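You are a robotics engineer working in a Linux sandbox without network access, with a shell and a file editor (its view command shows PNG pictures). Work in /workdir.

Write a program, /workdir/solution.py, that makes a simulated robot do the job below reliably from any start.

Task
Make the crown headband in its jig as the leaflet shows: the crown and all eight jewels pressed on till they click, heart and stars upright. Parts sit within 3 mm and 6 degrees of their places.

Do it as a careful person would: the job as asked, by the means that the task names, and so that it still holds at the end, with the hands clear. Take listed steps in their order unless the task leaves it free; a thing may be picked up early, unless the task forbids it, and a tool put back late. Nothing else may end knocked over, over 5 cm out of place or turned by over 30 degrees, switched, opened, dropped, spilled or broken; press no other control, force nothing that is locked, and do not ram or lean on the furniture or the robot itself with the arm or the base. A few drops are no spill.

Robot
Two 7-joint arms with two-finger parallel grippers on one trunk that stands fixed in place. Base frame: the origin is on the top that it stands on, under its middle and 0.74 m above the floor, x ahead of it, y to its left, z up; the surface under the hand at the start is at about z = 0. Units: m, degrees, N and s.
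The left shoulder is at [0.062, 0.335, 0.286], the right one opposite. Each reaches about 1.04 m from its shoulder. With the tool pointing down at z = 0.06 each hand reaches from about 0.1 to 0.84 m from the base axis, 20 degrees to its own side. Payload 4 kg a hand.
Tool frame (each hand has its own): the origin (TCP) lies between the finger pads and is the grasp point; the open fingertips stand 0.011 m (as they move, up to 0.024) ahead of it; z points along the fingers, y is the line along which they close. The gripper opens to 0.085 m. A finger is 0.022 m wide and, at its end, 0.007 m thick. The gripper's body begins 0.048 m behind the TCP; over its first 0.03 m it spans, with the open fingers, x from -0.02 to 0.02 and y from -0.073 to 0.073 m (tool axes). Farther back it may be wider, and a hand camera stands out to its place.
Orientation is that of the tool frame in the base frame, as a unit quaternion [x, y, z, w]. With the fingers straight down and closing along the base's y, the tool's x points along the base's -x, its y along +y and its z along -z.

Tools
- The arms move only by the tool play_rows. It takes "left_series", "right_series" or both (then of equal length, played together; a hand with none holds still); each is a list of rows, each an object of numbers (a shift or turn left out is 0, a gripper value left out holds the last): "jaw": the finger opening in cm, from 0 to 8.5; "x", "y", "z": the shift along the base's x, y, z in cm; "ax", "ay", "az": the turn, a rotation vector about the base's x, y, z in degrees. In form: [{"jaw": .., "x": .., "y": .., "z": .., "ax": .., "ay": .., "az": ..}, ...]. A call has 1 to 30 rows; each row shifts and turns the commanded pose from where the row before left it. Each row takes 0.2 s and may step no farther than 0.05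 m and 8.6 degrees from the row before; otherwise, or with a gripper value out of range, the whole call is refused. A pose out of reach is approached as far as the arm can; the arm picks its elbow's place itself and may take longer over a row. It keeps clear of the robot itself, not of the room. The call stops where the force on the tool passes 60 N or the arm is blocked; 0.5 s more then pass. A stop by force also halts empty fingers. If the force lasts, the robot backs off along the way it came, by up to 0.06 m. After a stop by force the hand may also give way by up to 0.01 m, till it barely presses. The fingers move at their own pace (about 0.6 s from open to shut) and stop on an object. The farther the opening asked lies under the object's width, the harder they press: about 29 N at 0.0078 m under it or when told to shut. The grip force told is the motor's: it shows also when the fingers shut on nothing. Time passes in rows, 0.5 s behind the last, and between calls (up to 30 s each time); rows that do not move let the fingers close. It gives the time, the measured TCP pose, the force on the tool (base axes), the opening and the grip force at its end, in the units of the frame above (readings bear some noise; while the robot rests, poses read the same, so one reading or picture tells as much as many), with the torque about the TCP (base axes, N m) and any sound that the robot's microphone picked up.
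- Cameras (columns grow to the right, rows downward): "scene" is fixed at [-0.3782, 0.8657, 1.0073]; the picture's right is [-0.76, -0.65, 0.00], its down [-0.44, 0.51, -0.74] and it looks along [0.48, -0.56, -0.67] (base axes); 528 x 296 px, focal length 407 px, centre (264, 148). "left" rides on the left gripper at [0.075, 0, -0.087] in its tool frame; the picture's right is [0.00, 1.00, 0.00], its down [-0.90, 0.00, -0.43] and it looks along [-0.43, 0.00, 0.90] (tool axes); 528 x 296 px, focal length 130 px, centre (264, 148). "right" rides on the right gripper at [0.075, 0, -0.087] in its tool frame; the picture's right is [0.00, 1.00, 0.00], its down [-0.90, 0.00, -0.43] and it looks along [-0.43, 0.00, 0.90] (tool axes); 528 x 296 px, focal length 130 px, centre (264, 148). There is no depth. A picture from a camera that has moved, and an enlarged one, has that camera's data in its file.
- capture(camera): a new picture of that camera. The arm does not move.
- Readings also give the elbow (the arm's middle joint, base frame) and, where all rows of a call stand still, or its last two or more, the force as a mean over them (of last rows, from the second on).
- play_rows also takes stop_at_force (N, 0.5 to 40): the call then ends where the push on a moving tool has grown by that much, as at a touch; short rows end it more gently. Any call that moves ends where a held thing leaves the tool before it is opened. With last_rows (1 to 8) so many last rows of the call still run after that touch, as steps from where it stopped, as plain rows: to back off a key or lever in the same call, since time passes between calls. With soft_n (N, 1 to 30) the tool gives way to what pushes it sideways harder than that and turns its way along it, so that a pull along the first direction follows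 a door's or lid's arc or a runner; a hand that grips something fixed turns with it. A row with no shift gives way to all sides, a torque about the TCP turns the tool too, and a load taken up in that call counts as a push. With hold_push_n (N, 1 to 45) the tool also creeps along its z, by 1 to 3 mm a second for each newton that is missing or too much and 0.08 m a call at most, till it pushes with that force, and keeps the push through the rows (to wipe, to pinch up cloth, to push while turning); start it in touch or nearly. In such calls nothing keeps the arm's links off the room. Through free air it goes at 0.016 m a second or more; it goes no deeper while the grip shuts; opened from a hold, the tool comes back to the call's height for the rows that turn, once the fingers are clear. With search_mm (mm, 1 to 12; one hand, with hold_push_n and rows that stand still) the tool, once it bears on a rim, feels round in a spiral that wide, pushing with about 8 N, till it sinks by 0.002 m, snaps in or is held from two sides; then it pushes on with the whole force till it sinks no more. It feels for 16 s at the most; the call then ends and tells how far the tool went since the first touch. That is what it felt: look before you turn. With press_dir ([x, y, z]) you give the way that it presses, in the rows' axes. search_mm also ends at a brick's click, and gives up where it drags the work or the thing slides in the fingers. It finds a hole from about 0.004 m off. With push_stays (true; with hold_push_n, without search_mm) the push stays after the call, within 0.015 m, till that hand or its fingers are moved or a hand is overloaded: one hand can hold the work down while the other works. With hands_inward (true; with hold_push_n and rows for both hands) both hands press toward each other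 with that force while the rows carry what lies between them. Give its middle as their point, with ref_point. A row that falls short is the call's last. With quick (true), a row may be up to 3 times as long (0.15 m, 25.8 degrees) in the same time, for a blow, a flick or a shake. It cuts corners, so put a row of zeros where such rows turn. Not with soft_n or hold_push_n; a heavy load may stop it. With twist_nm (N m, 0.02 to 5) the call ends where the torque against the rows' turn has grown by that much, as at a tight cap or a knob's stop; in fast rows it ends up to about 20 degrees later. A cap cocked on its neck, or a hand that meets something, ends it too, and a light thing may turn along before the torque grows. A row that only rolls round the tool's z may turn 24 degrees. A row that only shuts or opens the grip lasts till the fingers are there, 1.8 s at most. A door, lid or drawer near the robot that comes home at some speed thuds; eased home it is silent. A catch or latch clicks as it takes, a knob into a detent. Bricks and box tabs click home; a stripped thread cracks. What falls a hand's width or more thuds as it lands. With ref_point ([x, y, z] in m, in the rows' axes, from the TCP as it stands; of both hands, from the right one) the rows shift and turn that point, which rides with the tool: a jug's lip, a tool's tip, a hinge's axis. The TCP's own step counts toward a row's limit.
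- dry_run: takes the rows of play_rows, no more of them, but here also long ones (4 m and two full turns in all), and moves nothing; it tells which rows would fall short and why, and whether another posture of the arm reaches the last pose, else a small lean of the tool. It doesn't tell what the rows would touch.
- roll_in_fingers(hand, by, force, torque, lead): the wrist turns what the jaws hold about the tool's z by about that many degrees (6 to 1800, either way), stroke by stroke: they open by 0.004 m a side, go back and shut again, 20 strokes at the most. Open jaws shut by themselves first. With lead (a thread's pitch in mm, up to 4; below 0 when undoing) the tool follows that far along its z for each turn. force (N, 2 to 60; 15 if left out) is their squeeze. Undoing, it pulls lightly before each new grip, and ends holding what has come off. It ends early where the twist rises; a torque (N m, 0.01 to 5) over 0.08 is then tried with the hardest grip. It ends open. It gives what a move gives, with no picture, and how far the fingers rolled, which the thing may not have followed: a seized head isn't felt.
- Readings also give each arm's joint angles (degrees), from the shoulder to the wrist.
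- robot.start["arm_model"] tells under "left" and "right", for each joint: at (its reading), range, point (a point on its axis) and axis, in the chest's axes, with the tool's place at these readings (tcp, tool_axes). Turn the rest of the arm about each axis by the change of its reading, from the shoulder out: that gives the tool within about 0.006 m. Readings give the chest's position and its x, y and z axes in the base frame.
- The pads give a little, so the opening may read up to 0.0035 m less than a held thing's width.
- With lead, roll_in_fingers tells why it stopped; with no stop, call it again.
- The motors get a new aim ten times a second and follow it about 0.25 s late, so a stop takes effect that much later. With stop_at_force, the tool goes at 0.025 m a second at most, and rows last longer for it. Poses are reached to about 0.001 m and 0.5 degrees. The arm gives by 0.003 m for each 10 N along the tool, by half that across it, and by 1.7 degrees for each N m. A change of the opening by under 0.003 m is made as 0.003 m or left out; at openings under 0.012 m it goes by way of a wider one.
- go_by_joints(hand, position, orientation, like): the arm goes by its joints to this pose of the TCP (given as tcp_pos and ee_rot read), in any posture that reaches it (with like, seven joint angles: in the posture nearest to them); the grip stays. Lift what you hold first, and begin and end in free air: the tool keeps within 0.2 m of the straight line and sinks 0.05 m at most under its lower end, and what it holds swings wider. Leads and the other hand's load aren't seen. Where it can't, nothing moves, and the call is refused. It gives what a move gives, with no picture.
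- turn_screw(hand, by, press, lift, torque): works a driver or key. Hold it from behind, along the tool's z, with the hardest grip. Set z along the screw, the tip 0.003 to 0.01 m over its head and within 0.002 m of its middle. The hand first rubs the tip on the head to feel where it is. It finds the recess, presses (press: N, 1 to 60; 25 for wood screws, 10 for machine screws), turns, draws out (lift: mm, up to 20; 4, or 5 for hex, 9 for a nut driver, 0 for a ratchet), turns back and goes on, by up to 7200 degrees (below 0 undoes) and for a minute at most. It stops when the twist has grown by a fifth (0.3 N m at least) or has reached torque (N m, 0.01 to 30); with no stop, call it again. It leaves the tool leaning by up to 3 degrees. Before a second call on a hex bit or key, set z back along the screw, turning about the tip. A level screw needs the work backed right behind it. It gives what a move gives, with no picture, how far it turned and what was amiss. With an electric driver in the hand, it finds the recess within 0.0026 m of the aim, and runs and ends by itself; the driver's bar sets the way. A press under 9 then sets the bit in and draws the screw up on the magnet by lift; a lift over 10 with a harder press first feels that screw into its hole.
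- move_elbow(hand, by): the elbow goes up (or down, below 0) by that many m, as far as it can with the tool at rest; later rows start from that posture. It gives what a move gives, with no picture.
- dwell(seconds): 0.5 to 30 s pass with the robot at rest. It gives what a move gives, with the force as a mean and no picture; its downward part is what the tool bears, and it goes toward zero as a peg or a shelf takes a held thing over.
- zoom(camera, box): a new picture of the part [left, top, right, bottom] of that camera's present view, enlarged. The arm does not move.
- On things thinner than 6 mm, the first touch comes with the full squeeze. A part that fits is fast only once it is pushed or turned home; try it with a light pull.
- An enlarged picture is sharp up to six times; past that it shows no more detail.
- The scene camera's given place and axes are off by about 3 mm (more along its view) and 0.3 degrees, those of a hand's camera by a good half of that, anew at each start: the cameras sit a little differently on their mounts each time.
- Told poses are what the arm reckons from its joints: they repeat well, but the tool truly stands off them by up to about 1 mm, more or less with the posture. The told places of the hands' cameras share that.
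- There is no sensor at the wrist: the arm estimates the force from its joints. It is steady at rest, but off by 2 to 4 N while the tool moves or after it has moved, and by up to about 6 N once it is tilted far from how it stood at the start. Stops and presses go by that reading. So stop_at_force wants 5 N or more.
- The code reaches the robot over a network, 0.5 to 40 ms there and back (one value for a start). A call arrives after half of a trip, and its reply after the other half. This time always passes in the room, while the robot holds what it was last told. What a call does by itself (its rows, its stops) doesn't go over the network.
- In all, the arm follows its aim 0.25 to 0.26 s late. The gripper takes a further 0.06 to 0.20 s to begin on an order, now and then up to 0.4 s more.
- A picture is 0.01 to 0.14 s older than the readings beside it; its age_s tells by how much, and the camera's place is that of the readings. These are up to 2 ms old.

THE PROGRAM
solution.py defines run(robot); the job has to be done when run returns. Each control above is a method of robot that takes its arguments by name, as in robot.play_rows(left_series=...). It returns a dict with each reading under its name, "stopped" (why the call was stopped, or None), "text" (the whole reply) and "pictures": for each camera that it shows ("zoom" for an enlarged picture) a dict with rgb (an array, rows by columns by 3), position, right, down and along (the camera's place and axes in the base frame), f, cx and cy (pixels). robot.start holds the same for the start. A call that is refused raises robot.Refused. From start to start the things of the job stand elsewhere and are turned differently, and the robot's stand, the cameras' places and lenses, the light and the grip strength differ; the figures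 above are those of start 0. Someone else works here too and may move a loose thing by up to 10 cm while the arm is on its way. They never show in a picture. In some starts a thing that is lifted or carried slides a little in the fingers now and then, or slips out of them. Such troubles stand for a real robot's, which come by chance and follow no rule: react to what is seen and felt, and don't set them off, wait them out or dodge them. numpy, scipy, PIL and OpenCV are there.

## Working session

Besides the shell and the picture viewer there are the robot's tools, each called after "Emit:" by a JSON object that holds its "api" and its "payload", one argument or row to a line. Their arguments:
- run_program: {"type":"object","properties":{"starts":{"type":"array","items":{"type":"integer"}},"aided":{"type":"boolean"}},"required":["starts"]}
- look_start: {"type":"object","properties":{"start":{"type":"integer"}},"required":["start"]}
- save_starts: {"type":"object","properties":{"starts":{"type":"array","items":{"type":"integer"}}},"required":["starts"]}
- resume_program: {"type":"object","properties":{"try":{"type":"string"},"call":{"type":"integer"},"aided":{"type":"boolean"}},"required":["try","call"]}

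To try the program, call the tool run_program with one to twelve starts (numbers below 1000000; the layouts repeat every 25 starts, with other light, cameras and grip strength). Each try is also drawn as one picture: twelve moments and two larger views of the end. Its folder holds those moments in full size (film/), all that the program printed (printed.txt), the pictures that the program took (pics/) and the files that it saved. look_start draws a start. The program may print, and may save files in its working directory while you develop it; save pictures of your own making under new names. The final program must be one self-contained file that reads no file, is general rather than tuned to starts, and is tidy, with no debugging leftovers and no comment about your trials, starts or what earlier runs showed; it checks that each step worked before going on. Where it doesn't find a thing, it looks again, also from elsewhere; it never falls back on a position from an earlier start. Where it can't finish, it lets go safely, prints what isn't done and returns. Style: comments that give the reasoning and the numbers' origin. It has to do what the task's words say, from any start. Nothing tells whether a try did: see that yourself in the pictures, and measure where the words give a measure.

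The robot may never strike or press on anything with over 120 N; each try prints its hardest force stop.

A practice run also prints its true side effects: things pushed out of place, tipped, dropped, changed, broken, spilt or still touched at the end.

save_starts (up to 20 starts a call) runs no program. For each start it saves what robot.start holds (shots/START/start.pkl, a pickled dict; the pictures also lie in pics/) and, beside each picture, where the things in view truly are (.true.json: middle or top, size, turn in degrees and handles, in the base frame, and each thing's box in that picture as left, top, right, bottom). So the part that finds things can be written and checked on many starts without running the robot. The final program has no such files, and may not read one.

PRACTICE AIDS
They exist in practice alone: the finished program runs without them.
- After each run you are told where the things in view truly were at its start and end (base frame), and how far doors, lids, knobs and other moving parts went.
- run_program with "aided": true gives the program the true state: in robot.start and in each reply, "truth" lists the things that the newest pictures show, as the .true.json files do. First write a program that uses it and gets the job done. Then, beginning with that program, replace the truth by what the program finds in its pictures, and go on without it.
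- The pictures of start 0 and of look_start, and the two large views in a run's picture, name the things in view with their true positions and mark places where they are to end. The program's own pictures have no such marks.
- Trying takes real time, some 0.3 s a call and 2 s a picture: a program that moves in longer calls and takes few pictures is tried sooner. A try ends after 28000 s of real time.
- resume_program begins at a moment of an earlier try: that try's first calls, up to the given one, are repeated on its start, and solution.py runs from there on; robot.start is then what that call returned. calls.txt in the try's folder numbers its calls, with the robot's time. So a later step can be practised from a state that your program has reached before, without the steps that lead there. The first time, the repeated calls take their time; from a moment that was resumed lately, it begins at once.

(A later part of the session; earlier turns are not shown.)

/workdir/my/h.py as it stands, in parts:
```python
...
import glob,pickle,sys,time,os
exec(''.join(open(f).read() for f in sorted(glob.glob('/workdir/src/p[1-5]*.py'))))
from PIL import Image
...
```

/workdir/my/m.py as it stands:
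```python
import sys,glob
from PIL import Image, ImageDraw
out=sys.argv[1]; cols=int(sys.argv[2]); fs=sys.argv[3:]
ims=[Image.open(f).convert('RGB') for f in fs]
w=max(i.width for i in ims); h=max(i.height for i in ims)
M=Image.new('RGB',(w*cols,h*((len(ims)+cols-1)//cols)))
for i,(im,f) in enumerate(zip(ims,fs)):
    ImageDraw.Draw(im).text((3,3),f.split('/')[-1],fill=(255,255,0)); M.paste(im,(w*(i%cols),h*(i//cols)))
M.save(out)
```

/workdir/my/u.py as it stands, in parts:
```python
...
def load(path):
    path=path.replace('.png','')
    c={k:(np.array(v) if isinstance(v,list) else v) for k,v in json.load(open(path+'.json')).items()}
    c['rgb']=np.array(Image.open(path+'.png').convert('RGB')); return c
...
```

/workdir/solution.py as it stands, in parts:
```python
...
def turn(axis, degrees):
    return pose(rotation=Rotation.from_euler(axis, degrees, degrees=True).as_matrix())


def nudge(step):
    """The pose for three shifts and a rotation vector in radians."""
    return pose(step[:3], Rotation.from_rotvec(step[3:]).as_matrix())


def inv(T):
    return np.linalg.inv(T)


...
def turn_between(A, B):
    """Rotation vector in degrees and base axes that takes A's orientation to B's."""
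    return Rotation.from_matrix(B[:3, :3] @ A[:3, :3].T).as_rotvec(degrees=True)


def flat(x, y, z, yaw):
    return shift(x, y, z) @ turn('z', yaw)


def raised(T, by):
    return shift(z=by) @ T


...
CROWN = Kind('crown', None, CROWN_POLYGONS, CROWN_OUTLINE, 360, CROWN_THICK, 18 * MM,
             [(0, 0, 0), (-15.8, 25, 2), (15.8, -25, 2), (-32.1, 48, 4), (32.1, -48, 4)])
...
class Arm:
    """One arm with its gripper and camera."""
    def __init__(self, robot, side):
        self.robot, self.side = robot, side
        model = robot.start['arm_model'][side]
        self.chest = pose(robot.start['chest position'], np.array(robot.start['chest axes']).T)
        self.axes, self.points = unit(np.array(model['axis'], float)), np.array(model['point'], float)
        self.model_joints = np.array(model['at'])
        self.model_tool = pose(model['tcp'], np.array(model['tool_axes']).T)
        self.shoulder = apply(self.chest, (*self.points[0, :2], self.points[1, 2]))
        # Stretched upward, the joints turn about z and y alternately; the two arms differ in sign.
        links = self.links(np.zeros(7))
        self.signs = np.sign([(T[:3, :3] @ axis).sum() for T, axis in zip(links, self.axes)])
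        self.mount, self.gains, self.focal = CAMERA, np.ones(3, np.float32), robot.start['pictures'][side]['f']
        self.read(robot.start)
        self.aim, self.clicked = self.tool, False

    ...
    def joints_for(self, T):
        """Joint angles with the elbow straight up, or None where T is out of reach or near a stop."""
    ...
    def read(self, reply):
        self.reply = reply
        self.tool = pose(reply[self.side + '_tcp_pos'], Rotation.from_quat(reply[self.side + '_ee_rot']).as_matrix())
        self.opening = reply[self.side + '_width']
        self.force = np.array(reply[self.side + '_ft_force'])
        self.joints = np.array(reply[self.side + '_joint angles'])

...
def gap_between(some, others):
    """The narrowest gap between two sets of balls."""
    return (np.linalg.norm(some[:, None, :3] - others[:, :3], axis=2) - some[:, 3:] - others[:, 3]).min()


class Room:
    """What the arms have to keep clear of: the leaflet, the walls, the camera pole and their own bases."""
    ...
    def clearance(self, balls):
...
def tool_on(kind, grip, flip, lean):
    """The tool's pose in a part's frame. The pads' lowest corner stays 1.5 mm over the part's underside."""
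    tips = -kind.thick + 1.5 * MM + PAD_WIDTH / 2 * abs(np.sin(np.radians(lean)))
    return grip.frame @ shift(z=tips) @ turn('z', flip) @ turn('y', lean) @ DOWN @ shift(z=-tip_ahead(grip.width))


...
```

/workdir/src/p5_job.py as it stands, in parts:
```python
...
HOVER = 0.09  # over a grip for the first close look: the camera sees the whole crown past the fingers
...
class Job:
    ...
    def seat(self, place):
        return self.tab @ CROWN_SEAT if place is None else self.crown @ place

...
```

View /workdir/runs/020_start105/film.png

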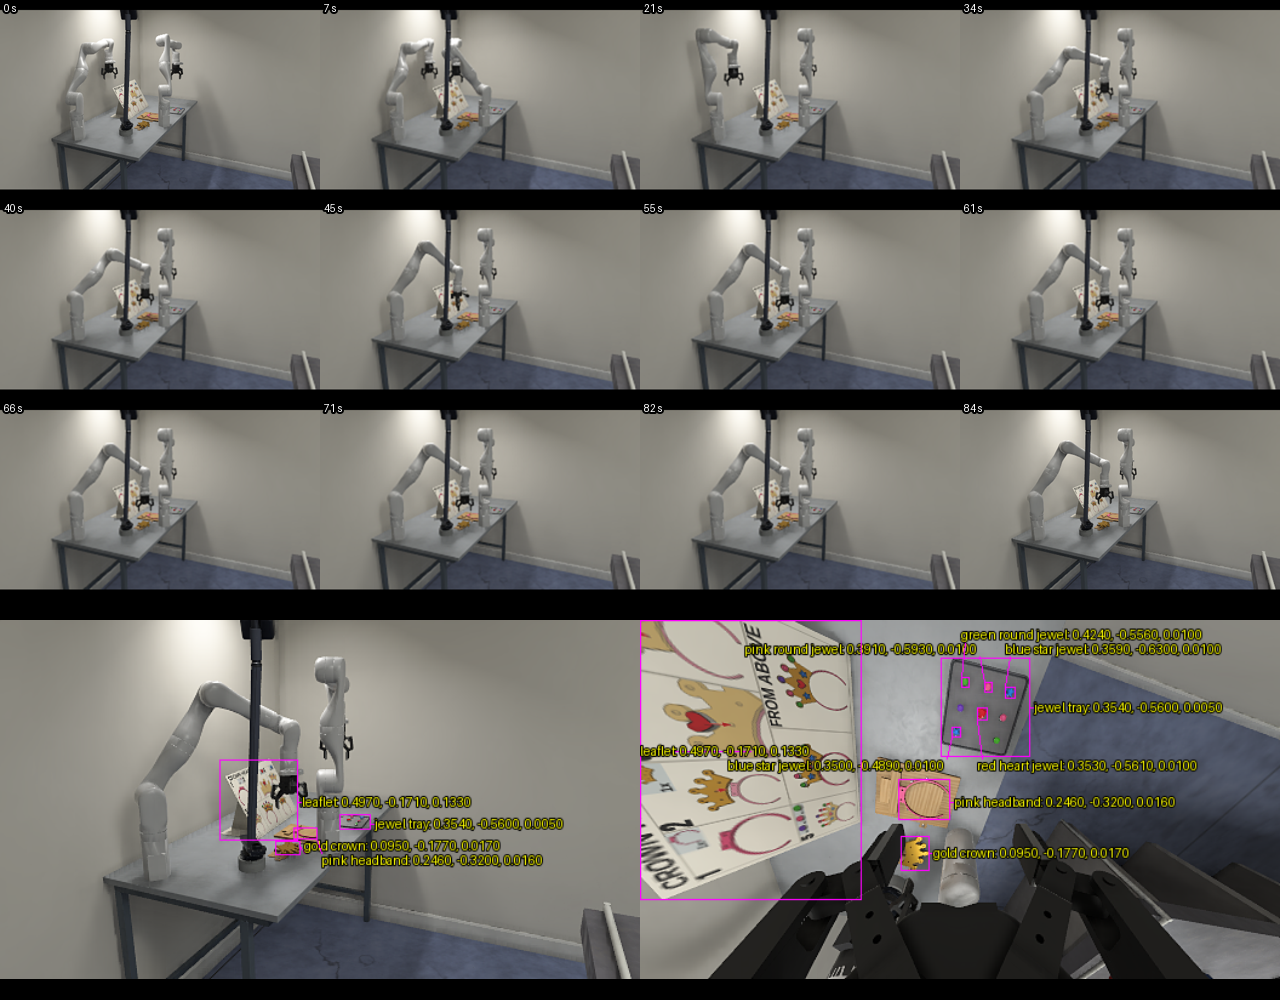

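```bash
cd /workdir && cat > /tmp/exp.py <<'EOF'


def run(robot):
    import pickle
    st = dict(pickle.load(open('/workdir/shots/5/start.pkl', 'rb'))) if False else None
    class R:
        def __getattr__(s, n): return getattr(robot, n)
    r = R(); r.start = dict(robot.play_rows(left_series=[{'z': 0.0}])); r.start['arm_model'] = MODEL
    r.start['pictures'] = {s: {'f': 130} for s in ('left', 'right')}
    arms = [Arm(r, 'left'), Arm(r, 'right')]; arm = arms[0]
    room = Room(flat(.2874, -.278, .02, -45.2), flat(.4359, -.2397, 0, -43), arms)
    part = flat(.0955, -.1776, .0214, 0) @ turn('z', 138) @ nudge(np.r_[0, 0, 0, np.radians([-19.49, -4.85, -1.99])])
    print(arms[1].joints, arm.joints)
    for gi in range(5):
      for flip in (0, 180):
        for lean in (-12, 0, 12):
            out = []
            for h in (0.09, 0):
                T = raised(part @ tool_on(CROWN, CROWN.grips[gi], flip, lean), h)
                q = arm.joints_for(T)
                if q is None: out.append('none'); continue
                body = arm.body(T, q)
                way, rot = (T - arm.tool)[:3, 3], turn_between(arm.tool, T)
                rows = [dict(zip(('x', 'y', 'z', 'ax', 'ay', 'az'), (np.r_[100 * way, rot] / 1).tolist()))]
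                t = robot.dry_run(left_series=rows)['text']
                out.append(f"gap {room.clearance(body)*1000:.0f} other {gap_between(body, arms[1].body(arms[1].tool, arms[1].joints))*1000:.0f} " + t.replace('\n', ' ')[:230 if 'short' in t or 'not' in t else 40])
            if out != ['none'] * 2: print(gi, flip, lean, *out, sep=' | ')
EOF
python3 - <<'EOF'
import pickle,glob
st=pickle.load(open('/workdir/shots/5/start.pkl','rb'))
src=''.join(open(f).read() for f in sorted(glob.glob('/workdir/src/p[1-5]*.py')))
open('/workdir/solution.py','w').write(src+'\nMODEL='+repr(st['arm_model'])+'\n'+open('/tmp/exp.py').read())
EOF
sed -n 24,35p runs/020_start105/calls.txt
```

```text
24 45.0 s go_by_joints
25 45.8 s play_rows
26 50.4 s go_by_joints
27 51.1 s play_rows
28 51.2 s capture
29 51.2 s zoom
30 51.4 s zoom
31 52.5 s play_rows
32 53.6 s play_rows
33 54.6 s go_by_joints
34 55.4 s play_rows
35 55.4 s capture
```

Emit:
{"api": "resume_program", "payload": {
  "try": "020_start105",
  "call": 27
}}

```text
start 105: the program ran to its end; ended at 53 s after 59 calls; force stops 0; side effects: none; picture: runs/021_start105/film.png
truly, at the start (base frame, m): gold crown middle [0.095, -0.177, 0.017], turned 137.0 degrees; red heart jewel middle [0.353, -0.561, 0.01], turned -16.0 degrees; blue star jewel middle [0.35, -0.489, 0.01], turned -27.0 degrees; blue star jewel middle [0.359, -0.63, 0.01], turned -61.0 degrees; green round jewel middle [0.283, -0.565, 0.01], turned -41.0 degrees; pink round jewel middle [0.391, -0.593, 0.01], turned -32.0 degrees; purple round jewel middle [0.387, -0.523, 0.01], turned -41.0 degrees; pink round jewel middle [0.321, -0.598, 0.01], turned -21.0 degrees; green round jewel middle [0.424, -0.556, 0.01],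 turned -41.0 degrees; leaflet middle [0.497, -0.171, 0.133], turned -43.0 degrees; jewel tray middle [0.354, -0.56, 0.005], turned -41.0 degrees
truly, at the end (base frame, m): gold crown middle [0.095, -0.177, 0.017], turned 137.0 degrees; red heart jewel middle [0.353, -0.561, 0.01], turned -16.0 degrees; blue star jewel middle [0.35, -0.489, 0.01], turned -27.0 degrees; blue star jewel middle [0.359, -0.63, 0.01], turned -61.0 degrees; pink round jewel middle [0.391, -0.593, 0.01], turned -32.0 degrees; purple round jewel middle [0.387, -0.523, 0.01], turned -41.0 degrees; pink round jewel middle [0.321, -0.598, 0.01], turned -21.0 degrees; green round jewel middle [0.424, -0.556, 0.01], turned -41.0 degrees; pink headband middle [0.246, -0.32, 0.016], turned -45.0 degrees; jewel tray middle [0.354, -0.56, 0.005], turned -41.0 degrees; leaflet middle [0.497, -0.171, 0.133], turned -43.0 degrees
 1 (row 1: the arm would meet the other arm; short by 0.008 m and 138.0 degrees; no clear posture reaches the last pose from here; it does with the tool turned by [-12.0, -7.0, -5.0] degrees about th | gap -53 other 47 left hand would fall short: row 1 (row 1: the arm would meet the other arm; short by 0.064 m and 128.0 degrees; no clear posture reaches the last pose from here; it does with the tool turned by [-15.0, 3.0, -2.0] degrees about the
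4 | 0 | 12 | gap -32 other -14 left hand would fall short: row 1 (row 1: the arm would meet the other arm; short by 0.008 m and 116.0 degrees; no clear posture reaches the last pose from here; it does with the tool turned by [-12.0, -7.0, -7.0] degrees about th | gap -36 other 59 left hand would fall short: row 1 (row 1: the arm would meet the other arm; short by 0.056 m and 112.0 degrees; no clear posture reaches the last pose from here; it does with the tool turned by [-12.0, -7.0, -7.0] degrees about th
4 | 180 | -12 | gap -32 other -14 left hand would fall short: row 1 (row 1: the arm would meet the other arm; short by 0.004 m and 11.0 degrees; no clear posture reaches the last pose from here; it does with the tool turned by [-14.0, 4.0, -4.0] degrees about the  | gap -36 other 59 left hand would fall short: row 1 (row 1: the arm would meet the other arm; short by 0.044 m and 14.0 degrees; no clear posture reaches the last pose from here; it does with the tool turned by [-14.0, 4.0, -4.0] degrees about the 
4 | 180 | 0 | gap -29 other -24 left hand would fall short: row 1 (row 1: the arm would meet the other arm; short by 0.003 m and 7.0 degrees; no clear posture reaches the last pose from here; it does with the tool turned by [-15.0, 3.0, -1.0] degrees about the b | gap -53 other 47 left hand would fall short: row 1 (row 1: the arm would meet the other arm; short by 0.043 m and 10.0 degrees; no clear posture reaches the last pose from here; it does with the tool turned by [-15.0, 3.0, -1.0] degrees about the 
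4 | 180 | 12 | gap 1 other 25 left hand would fall short: row 1 (row 1: the arm would meet the other arm; short by 0.005 m and 10.0 degrees; no clear posture reaches the last pose from here; it does with the tool turned by [-15.0, 2.0, 1.0] degrees about the b | gap -4 other 72 left hand would fall short: row 1 (row 1: the arm would meet the other arm; short by 0.026 m and 6.0 degrees; no clear posture reaches the last pose from here; it does with the tool turned by [-15.0, 2.0, 1.0] degrees about the ba
```

```bash
cd /workdir && sed -e 's/left hand would fall short: row 1 (row 1: //g' -e 's/no clear posture reaches the last pose from here/NCP/g' -e 's/it does with the tool turned by//g' -e 's/degrees about[^|]*//g' runs/021_start105/printed.txt | cut -c1-300; python3 - <<'EOF'
import sys; sys.argv=['x']
exec(open('/workdir/my/h.py').read().split("if __name__")[0])
r=R(); r.start=pickle.load(open('/workdir/shots/5/start.pkl','rb')); j=Job(r)
j.tab=flat(.2874, -.278, .02, -45.2); j.room=Room(j.tab, flat(.4359, -.2397, 0, -43), j.arms)
part = flat(.0955, -.1776, .0214, 0) @ turn('z', 138) @ nudge(np.r_[0, 0, 0, np.radians([-19.49, -4.85, -1.99])])
print(part[:3,:3])
for arm in j.arms:
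  for gi,g in enumerate(CROWN.grips):
    for flip in (0,180):
        o=[]
        for lean in range(-21,22,3):
            h=tool_on(CROWN,g,flip,lean); a,b=part@h, j.seat(None)@h
            f=lambda T:(None if arm.joints_for(T) is None else round(j.room.clearance(arm.body(T,arm.joints_for(T)))*1000))
            if f(a) is not None and f(b) is not None: o.append((lean,f(a),f(raised(a,HOVER)),f(b)))
        print(arm.side,gi,flip,o)
EOF
```

```text
[-24.4  -5.1   5.2 107.1   0.6  78.2  -0.7] [ 79.6  40.5  -2.8  83.5   2.3  55.9 104.6]
0 | 0 | -12 | gap -43 other -14 the arm would meet the other arm; short by 0.042 m and 120.0 degrees; NCP;  [-11.0, 9.0, 4.0] | gap -70 other 55 the arm would meet the other arm; short by 0.085 m and 118.0 degrees; NCP;  [-30.0, -1.0, -1.0] 
0 | 0 | 0 | gap -25 other -20 the arm would meet the other arm; short by 0.04 m and 109.0 degrees; NCP;  [-11.0, 10.0, 1.0] | gap -42 other 55 the arm would meet the other arm; short by 0.079 m and 105.0 degrees; NCP;  [-15.0, 0.0, -3.0] 
0 | 0 | 12 | gap -49 other 28 the arm would meet the other arm; short by 0.031 m and 78.0 degrees; NCP;  [-10.0, -10.0, -5.0] | gap -52 other 88 the arm would meet the robot's body; short by 0.055 m and 72.0 degrees; NCP;  [0.0, -15.0, -2.0] 
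0 | 180 | -12 | gap -49 other 28 every row is in reach | gap -52 other 88 every row is in reach
0 | 180 | 0 | gap -25 other -20 the arm would meet the other arm; short by 0.018 m and 14.0 degrees; NCP;  [-11.0, 10.0, 1.0] | gap -42 other 55 the arm would meet the other arm; short by 0.051 m and 20.0 degrees; NCP;  [-11.0, 10.0, 1.0] 
0 | 180 | 12 | gap -43 other -14 the arm would meet the other arm; short by 0.022 m and 19.0 degrees; NCP;  [-11.0, 9.0, 4.0] | gap -70 other 55 the arm would meet the other arm; short by 0.055 m and 22.0 degrees; NCP;  [-22.0, 18.0, 9.0] 
1 | 0 | -12 | gap -41 other -24 the arm would meet the other arm; short by 0.055 m and 101.0 degrees; NCP;  [-25.0, -14.0, -9.0] | gap -69 other 51 the arm would meet the other arm; short by 0.084 m and 99.0 degrees; NCP;  [-25.0, -14.0, -9.0] 
1 | 0 | 0 | gap -26 other -7 the arm would meet the other arm; short by 0.051 m and 88.0 degrees; NCP;  [-13.0, -7.0, -4.0] | gap -29 other 63 the arm would meet the other arm; short by 0.071 m and 80.0 degrees; NCP;  [-3.0, -14.0, -5.0] 
1 | 0 | 12 | gap -48 other 51 every row is in reach | gap -47 other 98 every row is in reach
1 | 180 | -12 | gap -48 other 51 every row is in reach | gap -47 other 98 every row is in reach
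1 | 180 | 0 | gap -26 other -7 every row is in reach | gap -29 other 63 the arm would meet the other arm; short by 0.028 m and 14.0 degrees; NCP;  [-8.0, 13.0, 3.0] 
1 | 180 | 12 | gap -41 other -24 the arm would meet the other arm; short by 0.028 m and 22.0 degrees; NCP;  [-8.0, 11.0, 6.0] | gap -69 other 51 the arm would meet the other arm; short by 0.057 m and 30.0 degrees; NCP;  [-13.0, -7.0, -4.0] 
2 | 0 | -12 | gap -29 other 3 the arm would meet the other arm; short by 0.021 m and 136.0 degrees; NCP;  [-14.0, -4.0, -2.0] | gap -36 other 61 the arm would meet the other arm; short by 0.077 m and 134.0 degrees; NCP;  [-13.0, 6.0, 3.0] 
2 | 0 | 0 | gap -33 other -28 the arm would meet the other arm; short by 0.022 m and 125.0 degrees; NCP;  [-14.0, -4.0, -4.0] | gap -57 other 48 the arm would meet the other arm; short by 0.072 m and 120.0 degrees; NCP;  [-14.0, -4.0, -4.0] 
2 | 0 | 12 | gap -38 other 5 the arm would meet the other arm; short by 0.02 m and 98.0 degrees; NCP;  [-13.0, -3.0, -6.0] | gap -38 other 71 the arm would meet the other arm; short by 0.057 m and 94.0 degrees; NCP;  [-13.0, -3.0, -6.0] 
2 | 180 | -12 | gap -38 other 5 the arm would meet the other arm; short by 0.008 m and 8.0 degrees; NCP;  [-12.0, 8.0, -3.0] | gap -38 other 71 the arm would meet the other arm; short by 0.034 m and 12.0 degrees; another posture of the arm reaches the last pose)
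2 | 180 | 0 | gap -33 other -28 the arm would meet the other arm; short by 0.011 m and 11.0 degrees; NCP;  [-13.0, 7.0, 0.0] | gap -57 other 48 the arm would meet the other arm; short by 0.048 m and 14.0 degrees; NCP;  [-13.0, 7.0, 0.0] 
2 | 180 | 12 | gap -29 other 3 the arm would meet the other arm; short by 0.008 m and 9.0 degrees; NCP;  [-13.0, 6.0, 3.0] | gap -36 other 61 the arm would meet the other arm; short by 0.043 m and 13.0 degrees; NCP;  [-13.0, 6.0, 3.0] 
3 | 0 | -12 | gap -26 other -22 the arm would meet the other arm; short by 0.063 m and 79.0 degrees; NCP;  [-7.0, -11.0, -7.0] | gap -54 other 54 the arm would meet the other arm; short by 0.078 m and 75.0 degrees; NCP;  [-7.0, -11.0, -7.0] 
3 | 0 | 0 | gap -36 other 11 every row is in reach | gap -37 other 70 every row is in reach
3 | 0 | 12 | gap -52 other 72 every row is in reach | gap -51 other 109 every row is in reach
3 | 180 | -12 | gap -52 other 72 every row is in reach | gap -51 other 109 every row is in reach
3 | 180 | 0 | gap -36 other 11 every row is in reach | gap -37 other 70 every row is in reach
4 | 0 | -12 | gap 1 other 25 the arm would meet the other arm; short by 0.01 m and 151.0 degrees; another posture of the arm reaches the last pose) | gap -4 other 72 the arm would meet the other arm; short by 0.072 m and 148.0 degrees; NCP;  [-12.0, -8.0, -2.0] 
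4 | 0 | 0 | gap -29 other -24 the arm would meet the other arm; short by 0.008 m and 138.0 degrees; NCP;  [-12.0, -7.0, -5.0] | gap -53 other 47 the arm would meet the other arm; short by 0.064 m and 128.0 degrees; NCP;  [-15.0, 3.0, -2.0] 
4 | 0 | 12 | gap -32 other -14 the arm would meet the other arm; short by 0.008 m and 116.0 degrees; NCP;  [-12.0, -7.0, -7.0] | gap -36 other 59 the arm would meet the other arm; short by 0.056 m and 112.0 degrees; NCP;  [-12.0, -7.0, -7.0] 
4 | 180 | -12 | gap -32 other -14 the arm would meet the other arm; short by 0.004 m and 11.0 degrees; NCP;  [-14.0, 4.0, -4.0] | gap -36 other 59 the arm would meet the other arm; short by 0.044 m and 14.0 degrees; NCP;  [-14.0, 4.0, -4.0] 
4 | 180 | 0 | gap -29 other -24 the arm would meet the other arm; short by 0.003 m and 7.0 degrees; NCP;  [-15.0, 3.0, -1.0] | gap -53 other 47 the arm would meet the other arm; short by 0.043 m and 10.0 degrees; NCP;  [-15.0, 3.0, -1.0] 
4 | 180 | 12 | gap 1 other 25 the arm would meet the other arm; short by 0.005 m and 10.0 degrees; NCP;  [-15.0, 2.0, 1.0] | gap -4 other 72 the arm would meet the other arm; short by 0.026 m and 6.0 degrees; NCP;  [-15.0, 2.0, 1.0] 
[[-0.73 -0.67 -0.17]
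 [ 0.68 -0.67 -0.3 ]
 [ 0.09 -0.33  0.94]]
left 0 0 [(-21, -40, -40, 42), (-18, -47, -47, 44), (-15, -59, -47, 46), (-12, -70, -43, 48), (-9, -67, -41, 51), (-6, -64, -38, 54), (-3, -57, -35, 55), (0, -42, -25, 55), (3, -26, -28, 55), (6, -34, -32, 55)]
left 0 180 [(-12, -52, -49, 56), (-9, -43, -39, 56), (-6, -34, -32, 55), (-3, -26, -28, 55), (0, -42, -25, 55), (3, -57, -35, 55), (6, -64, -38, 54), (9, -67, -41, 51), (12, -70, -43, 48), (15, -59, -47, 46), (18, -47, -47, 44), (21, -40, -40, 42)]
left 1 0 []
left 1 180 [(-6, -42, -42, 67), (-3, -36, -34, 67), (0, -29, -26, 66), (3, -32, -24, 63), (6, -49, -25, 59), (9, -64, -37, 56), (12, -69, -41, 52), (15, -75, -45, 49), (18, -79, -51, 47), (21, -66, -57, 45)]
left 2 0 [(-21, -2, -2, 41), (-18, -11, -11, 43), (-15, -21, -20, 44), (-12, -36, -29, 46), (-9, -50, -34, 48), (-6, -57, -33, 50), (-3, -57, -33, 53), (0, -57, -33, 56), (3, -50, -33, 59), (6, -36, -25, 62), (9, -29, -32, 63), (12, -38, -38, 63), (15, -47, -43, 63), (18, -54, -47, 63), (21, -59, -52, 63)]
left 2 180 [(-21, -59, -52, 63), (-18, -54, -47, 63), (-15, -47, -43, 63), (-12, -38, -38, 63), (-9, -29, -32, 63), (-6, -36, -25, 62), (-3, -50, -33, 59), (0, -57, -33, 56), (3, -57, -33, 53), (6, -57, -33, 50), (9, -50, -34, 48), (12, -36, -29, 46), (15, -21, -20, 44), (18, -11, -11, 43), (21, -2, -2, 41)]
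left 3 0 []
left 3 180 [(-3, -38, -40, 77), (0, -37, -36, 73), (3, -33, -29, 68), (6, -27, None, 65), (9, -39, None, 61)]
left 4 0 [(-21, 26, 26, 39), (-18, 23, 23, 45), (-15, 12, 12, 45), (-12, -4, 1, 46), (-9, -20, -10, 47), (-6, -35, -20, 49), (-3, -48, -28, 50), (0, -53, -29, 52), (3, -55, -30, 54), (6, -58, -32, 56), (9, -49, -35, 59), (12, -36, -32, 61), (15, -32, -40, 64), (18, -38, -49, 67), (21, -43, -57, 70)]
left 4 180 [(-21, -43, -57, 70), (-18, -38, -49, 67), (-15, -32, -40, 64), (-12, -36, -32, 61), (-9, -49, -35, 59), (-6, -58, -32, 56), (-3, -55, -30, 54), (0, -53, -29, 52), (3, -48, -28, 50), (6, -35, -20, 49), (9, -20, -10, 47), (12, -4, 1, 46), (15, 12, 12, 45), (18, 15, 15, 45), (21, 15, 15, 39)]
right 0 0 []
right 0 180 []
right 1 0 []
right 1 180 []
right 2 0 []
right 2 180 []
right 3 0 []
right 3 180 []
right 4 0 []
right 4 180 []
```

```bash
cd /workdir && python3 my/m.py pics/a.png 2 runs/020_start105/pics/028_left.png runs/020_start105/pics/029_zoom.png runs/020_start105/pics/030_zoom.png runs/020_start105/pics/009_right.png
```

```text
Traceback (most recent call last):
  File "/workdir/my/m.py", line 4, in <module>
    ims=[Image.open(f).convert('RGB') for f in fs]
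         ~~~~~~~~~~^^^
FileNotFoundError: [Errno 2] No such file or directory: 'runs/020_start105/pics/028_left.png'
```

View /workdir/pics/a.png

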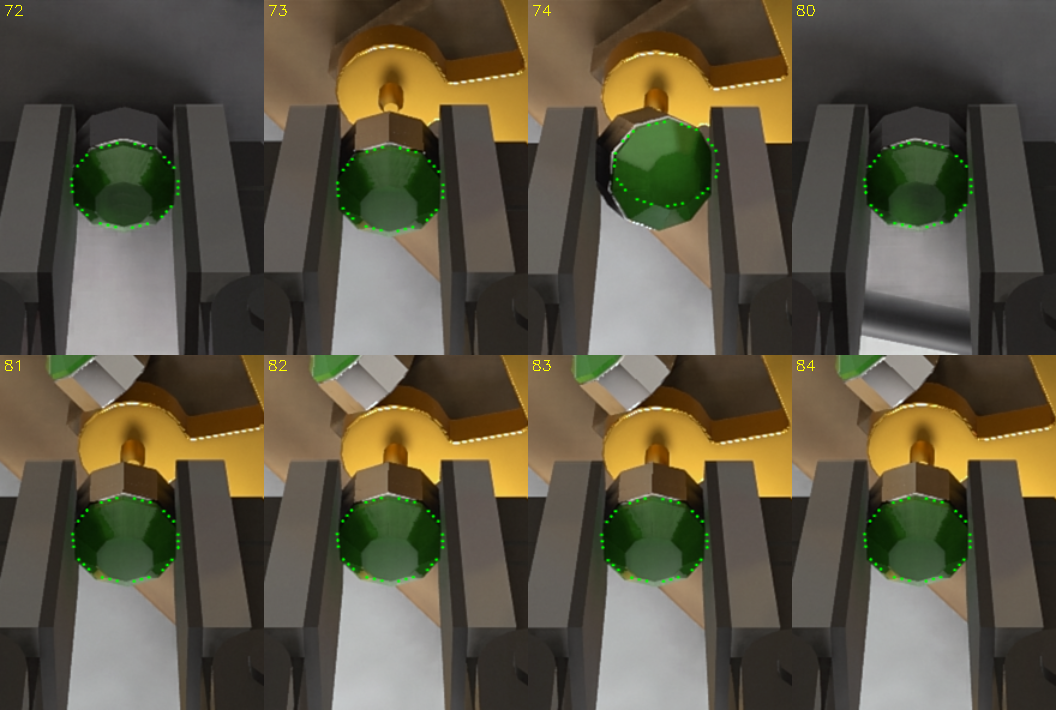

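```bash
cd /workdir && ls runs/020_start105/pics | grep png | sed -n 8,18p; f=$(ls runs/020_start105/pics/*.png | sed -n 12,14p); python3 my/m.py pics/a.png 2 $f runs/020_start105/pics/009_right.png
```

```text
010_zoom.png
011_zoom.png
022_zoom.png
024_zoom.png
026_zoom.png
035_left.png
036_zoom.png
037_zoom.png
043_left.png
044_zoom.png
046_zoom.png
```

View /workdir/pics/a.png

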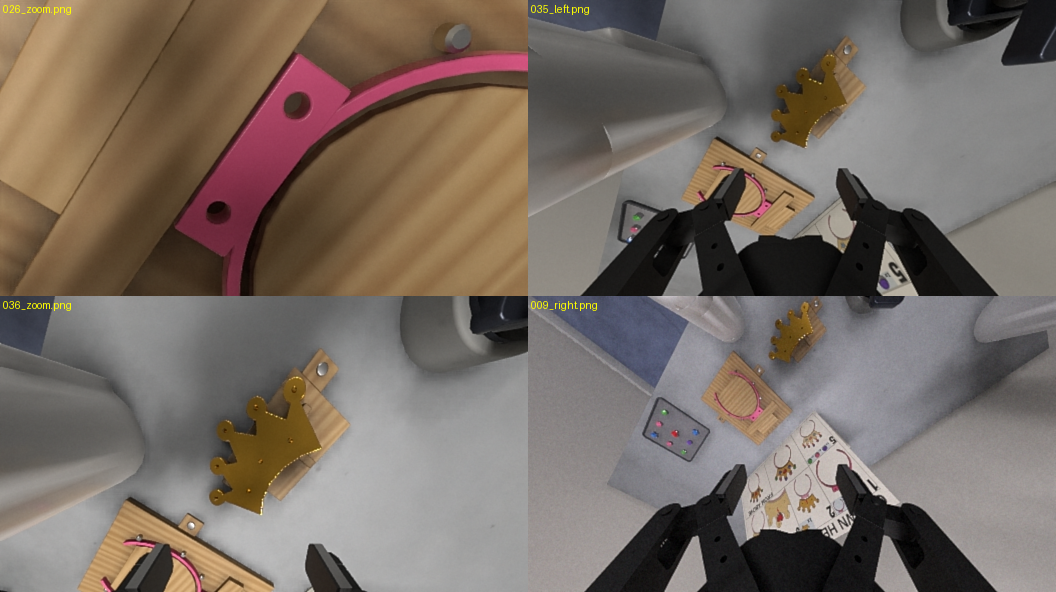

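```bash
cd /workdir && python3 - <<'EOF'
s=open('solution.py').read()
a=s.rindex('    for gi in range(5):')
s=s[:a]+'''    for gi, flip, sg in ((4, 180, 1), (4, 0, -1), (2, 180, 1), (3, 180, 0)):
      for skew in (0, 6, 12):
        out = []
        for lean in ((15, 18, 21, 24, 27, 30) if sg else (0,)):
            g = CROWN.grips[gi]
            T = part @ g.frame @ turn('x', skew) @ inv(g.frame) @ tool_on(CROWN, g, flip, lean * sg)
            o = ''
            for h in (0.09, 0):
                X = raised(T, h); q = arm.joints_for(X)
                if q is None: o += '-'; continue
                body = arm.body(X, q)
                way, rot = (X - arm.tool)[:3, 3], turn_between(arm.tool, X)
                t = robot.dry_run(left_series=[dict(zip(('x', 'y', 'z', 'ax', 'ay', 'az'), (np.r_[100 * way, rot] / 1).tolist()))])['text']
                c = 'Y' if 'every row' in t else 'P' if 'another posture' in t else 'n'
                o += f"{c}{room.clearance(body)*1000:.0f}/{gap_between(body, arms[1].body(arms[1].tool, arms[1].joints))*1000:.0f} "
            out.append(f'{lean}: {o}')
        print(gi, flip, skew, *out, sep='| ')
'''
open('solution.py','w').write(s)
EOF
```

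```text
(no output)
```

Emit:
{"api": "resume_program", "payload": {
  "try": "020_start105",
  "call": 27
}}

```text
start 105: the program ran to its end; ended at 54 s after 110 calls; force stops 0; side effects: none; picture: runs/022_start105/film.png
truly, at the start (base frame, m): gold crown middle [0.095, -0.177, 0.017], turned 137.0 degrees; red heart jewel middle [0.353, -0.561, 0.01], turned -16.0 degrees; blue star jewel middle [0.35, -0.489, 0.01], turned -27.0 degrees; blue star jewel middle [0.359, -0.63, 0.01], turned -61.0 degrees; green round jewel middle [0.283, -0.565, 0.01], turned -41.0 degrees; pink round jewel middle [0.391, -0.593, 0.01], turned -32.0 degrees; purple round jewel middle [0.387, -0.523, 0.01], turned -41.0 degrees; pink round jewel middle [0.321, -0.598, 0.01], turned -21.0 degrees; green round jewel middle [0.424, -0.556, 0.01], turned -41.0 degrees; leaflet middle [0.497, -0.171, 0.133], turned -43.0 degrees; jewel tray middle [0.354, -0.56, 0.005], turned -41.0 degrees
truly, at the end (base frame, m): gold crown middle [0.095, -0.177, 0.017], turned 137.0 degrees; red heart jewel middle [0.353, -0.561, 0.01], turned -16.0 degrees; blue star jewel middle [0.35, -0.489, 0.01], turned -27.0 degrees; blue star jewel middle [0.359, -0.63, 0.01], turned -61.0 degrees; green round jewel middle [0.283, -0.565, 0.01], turned -41.0 degrees; pink round jewel middle [0.391, -0.593, 0.01], turned -32.0 degrees; pink round jewel middle [0.321, -0.598, 0.01], turned -21.0 degrees; green round jewel middle [0.424, -0.556, 0.01], turned -41.0 degrees; pink headband middle [0.246, -0.32, 0.016], turned -45.0 degrees; jewel tray middle [0.354, -0.56, 0.005], turned -41.0 degrees; leaflet middle [0.497, -0.171, 0.133], turned -43.0 degrees
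[-24.4  -5.1   5.2 107.1   0.6  78.2  -0.7] [ 79.6  40.5  -2.8  83.5   2.3  55.9 104.6]
4| 180| 0| 15: n12/41 n12/83 | 18: n15/57 n15/93 | 21: n15/71 n15/92 | 24: n14/69 Y14/80 | 27: P15/57 Y15/69 | 30: Y16/46 Y16/60 
4| 180| 6| 15: n24/49 Y24/90 | 18: n26/64 Y26/101 | 21: n28/80 Y28/109 | 24: Y28/89 Y28/98 | 27: Y29/78 Y29/88 | 30: Y30/68 Y30/80 
4| 180| 12| 15: Y28/65 Y28/104 | 18: Y31/78 Y31/114 | 21: Y33/93 Y33/126 | 24: Y36/108 Y36/119 | 27: Y39/101 Y39/111 | 30: Y42/92 Y42/104 
4| 0| 0| 15: P12/41 n12/83 | 18: P23/57 P23/93 | 21: P26/71 P26/92 | 24: P29/69 P29/80 | 27: P32/57 P32/69 | 30: P35/46 P35/60 
4| 0| 6| 15: P24/49 P24/90 | 18: P26/64 P26/101 | 21: P29/80 P29/109 | 24: P32/89 P32/98 | 27: P35/78 P35/88 | 30: P38/68 P38/80 
4| 0| 12| 15: P28/65 P28/104 | 18: P31/78 P31/114 | 21: P33/93 P33/126 | 24: P36/108 P36/119 | 27: P39/101 P39/111 | 30: P42/92 P42/104 
2| 180| 0| 15: n-20/17 n-21/68 | 18: n-11/28 n-11/76 | 21: n-2/41 n-2/86 | 24: n-1/55 n-1/96 | 27: n0/63 n0/82 | 30: -n2/71 
2| 180| 6| 15: Y-0/27 n-2/76 | 18: n3/41 n3/86 | 21: n3/56 Y3/95 | 24: n4/68 Y4/98 | 27: n5/71 Y5/84 | 30: n7/57 Y7/73 
2| 180| 12| 15: Y9/46 Y9/91 | 18: Y9/58 Y9/99 | 21: Y9/71 Y9/109 | 24: Y10/85 Y10/106 | 27: Y11/81 Y11/93 | 30: Y12/67 Y12/82 
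3| 180| 0| 0: Y-36/11 Y-37/70 
3| 180| 6| 0: --
3| 180| 12| 0: --
```

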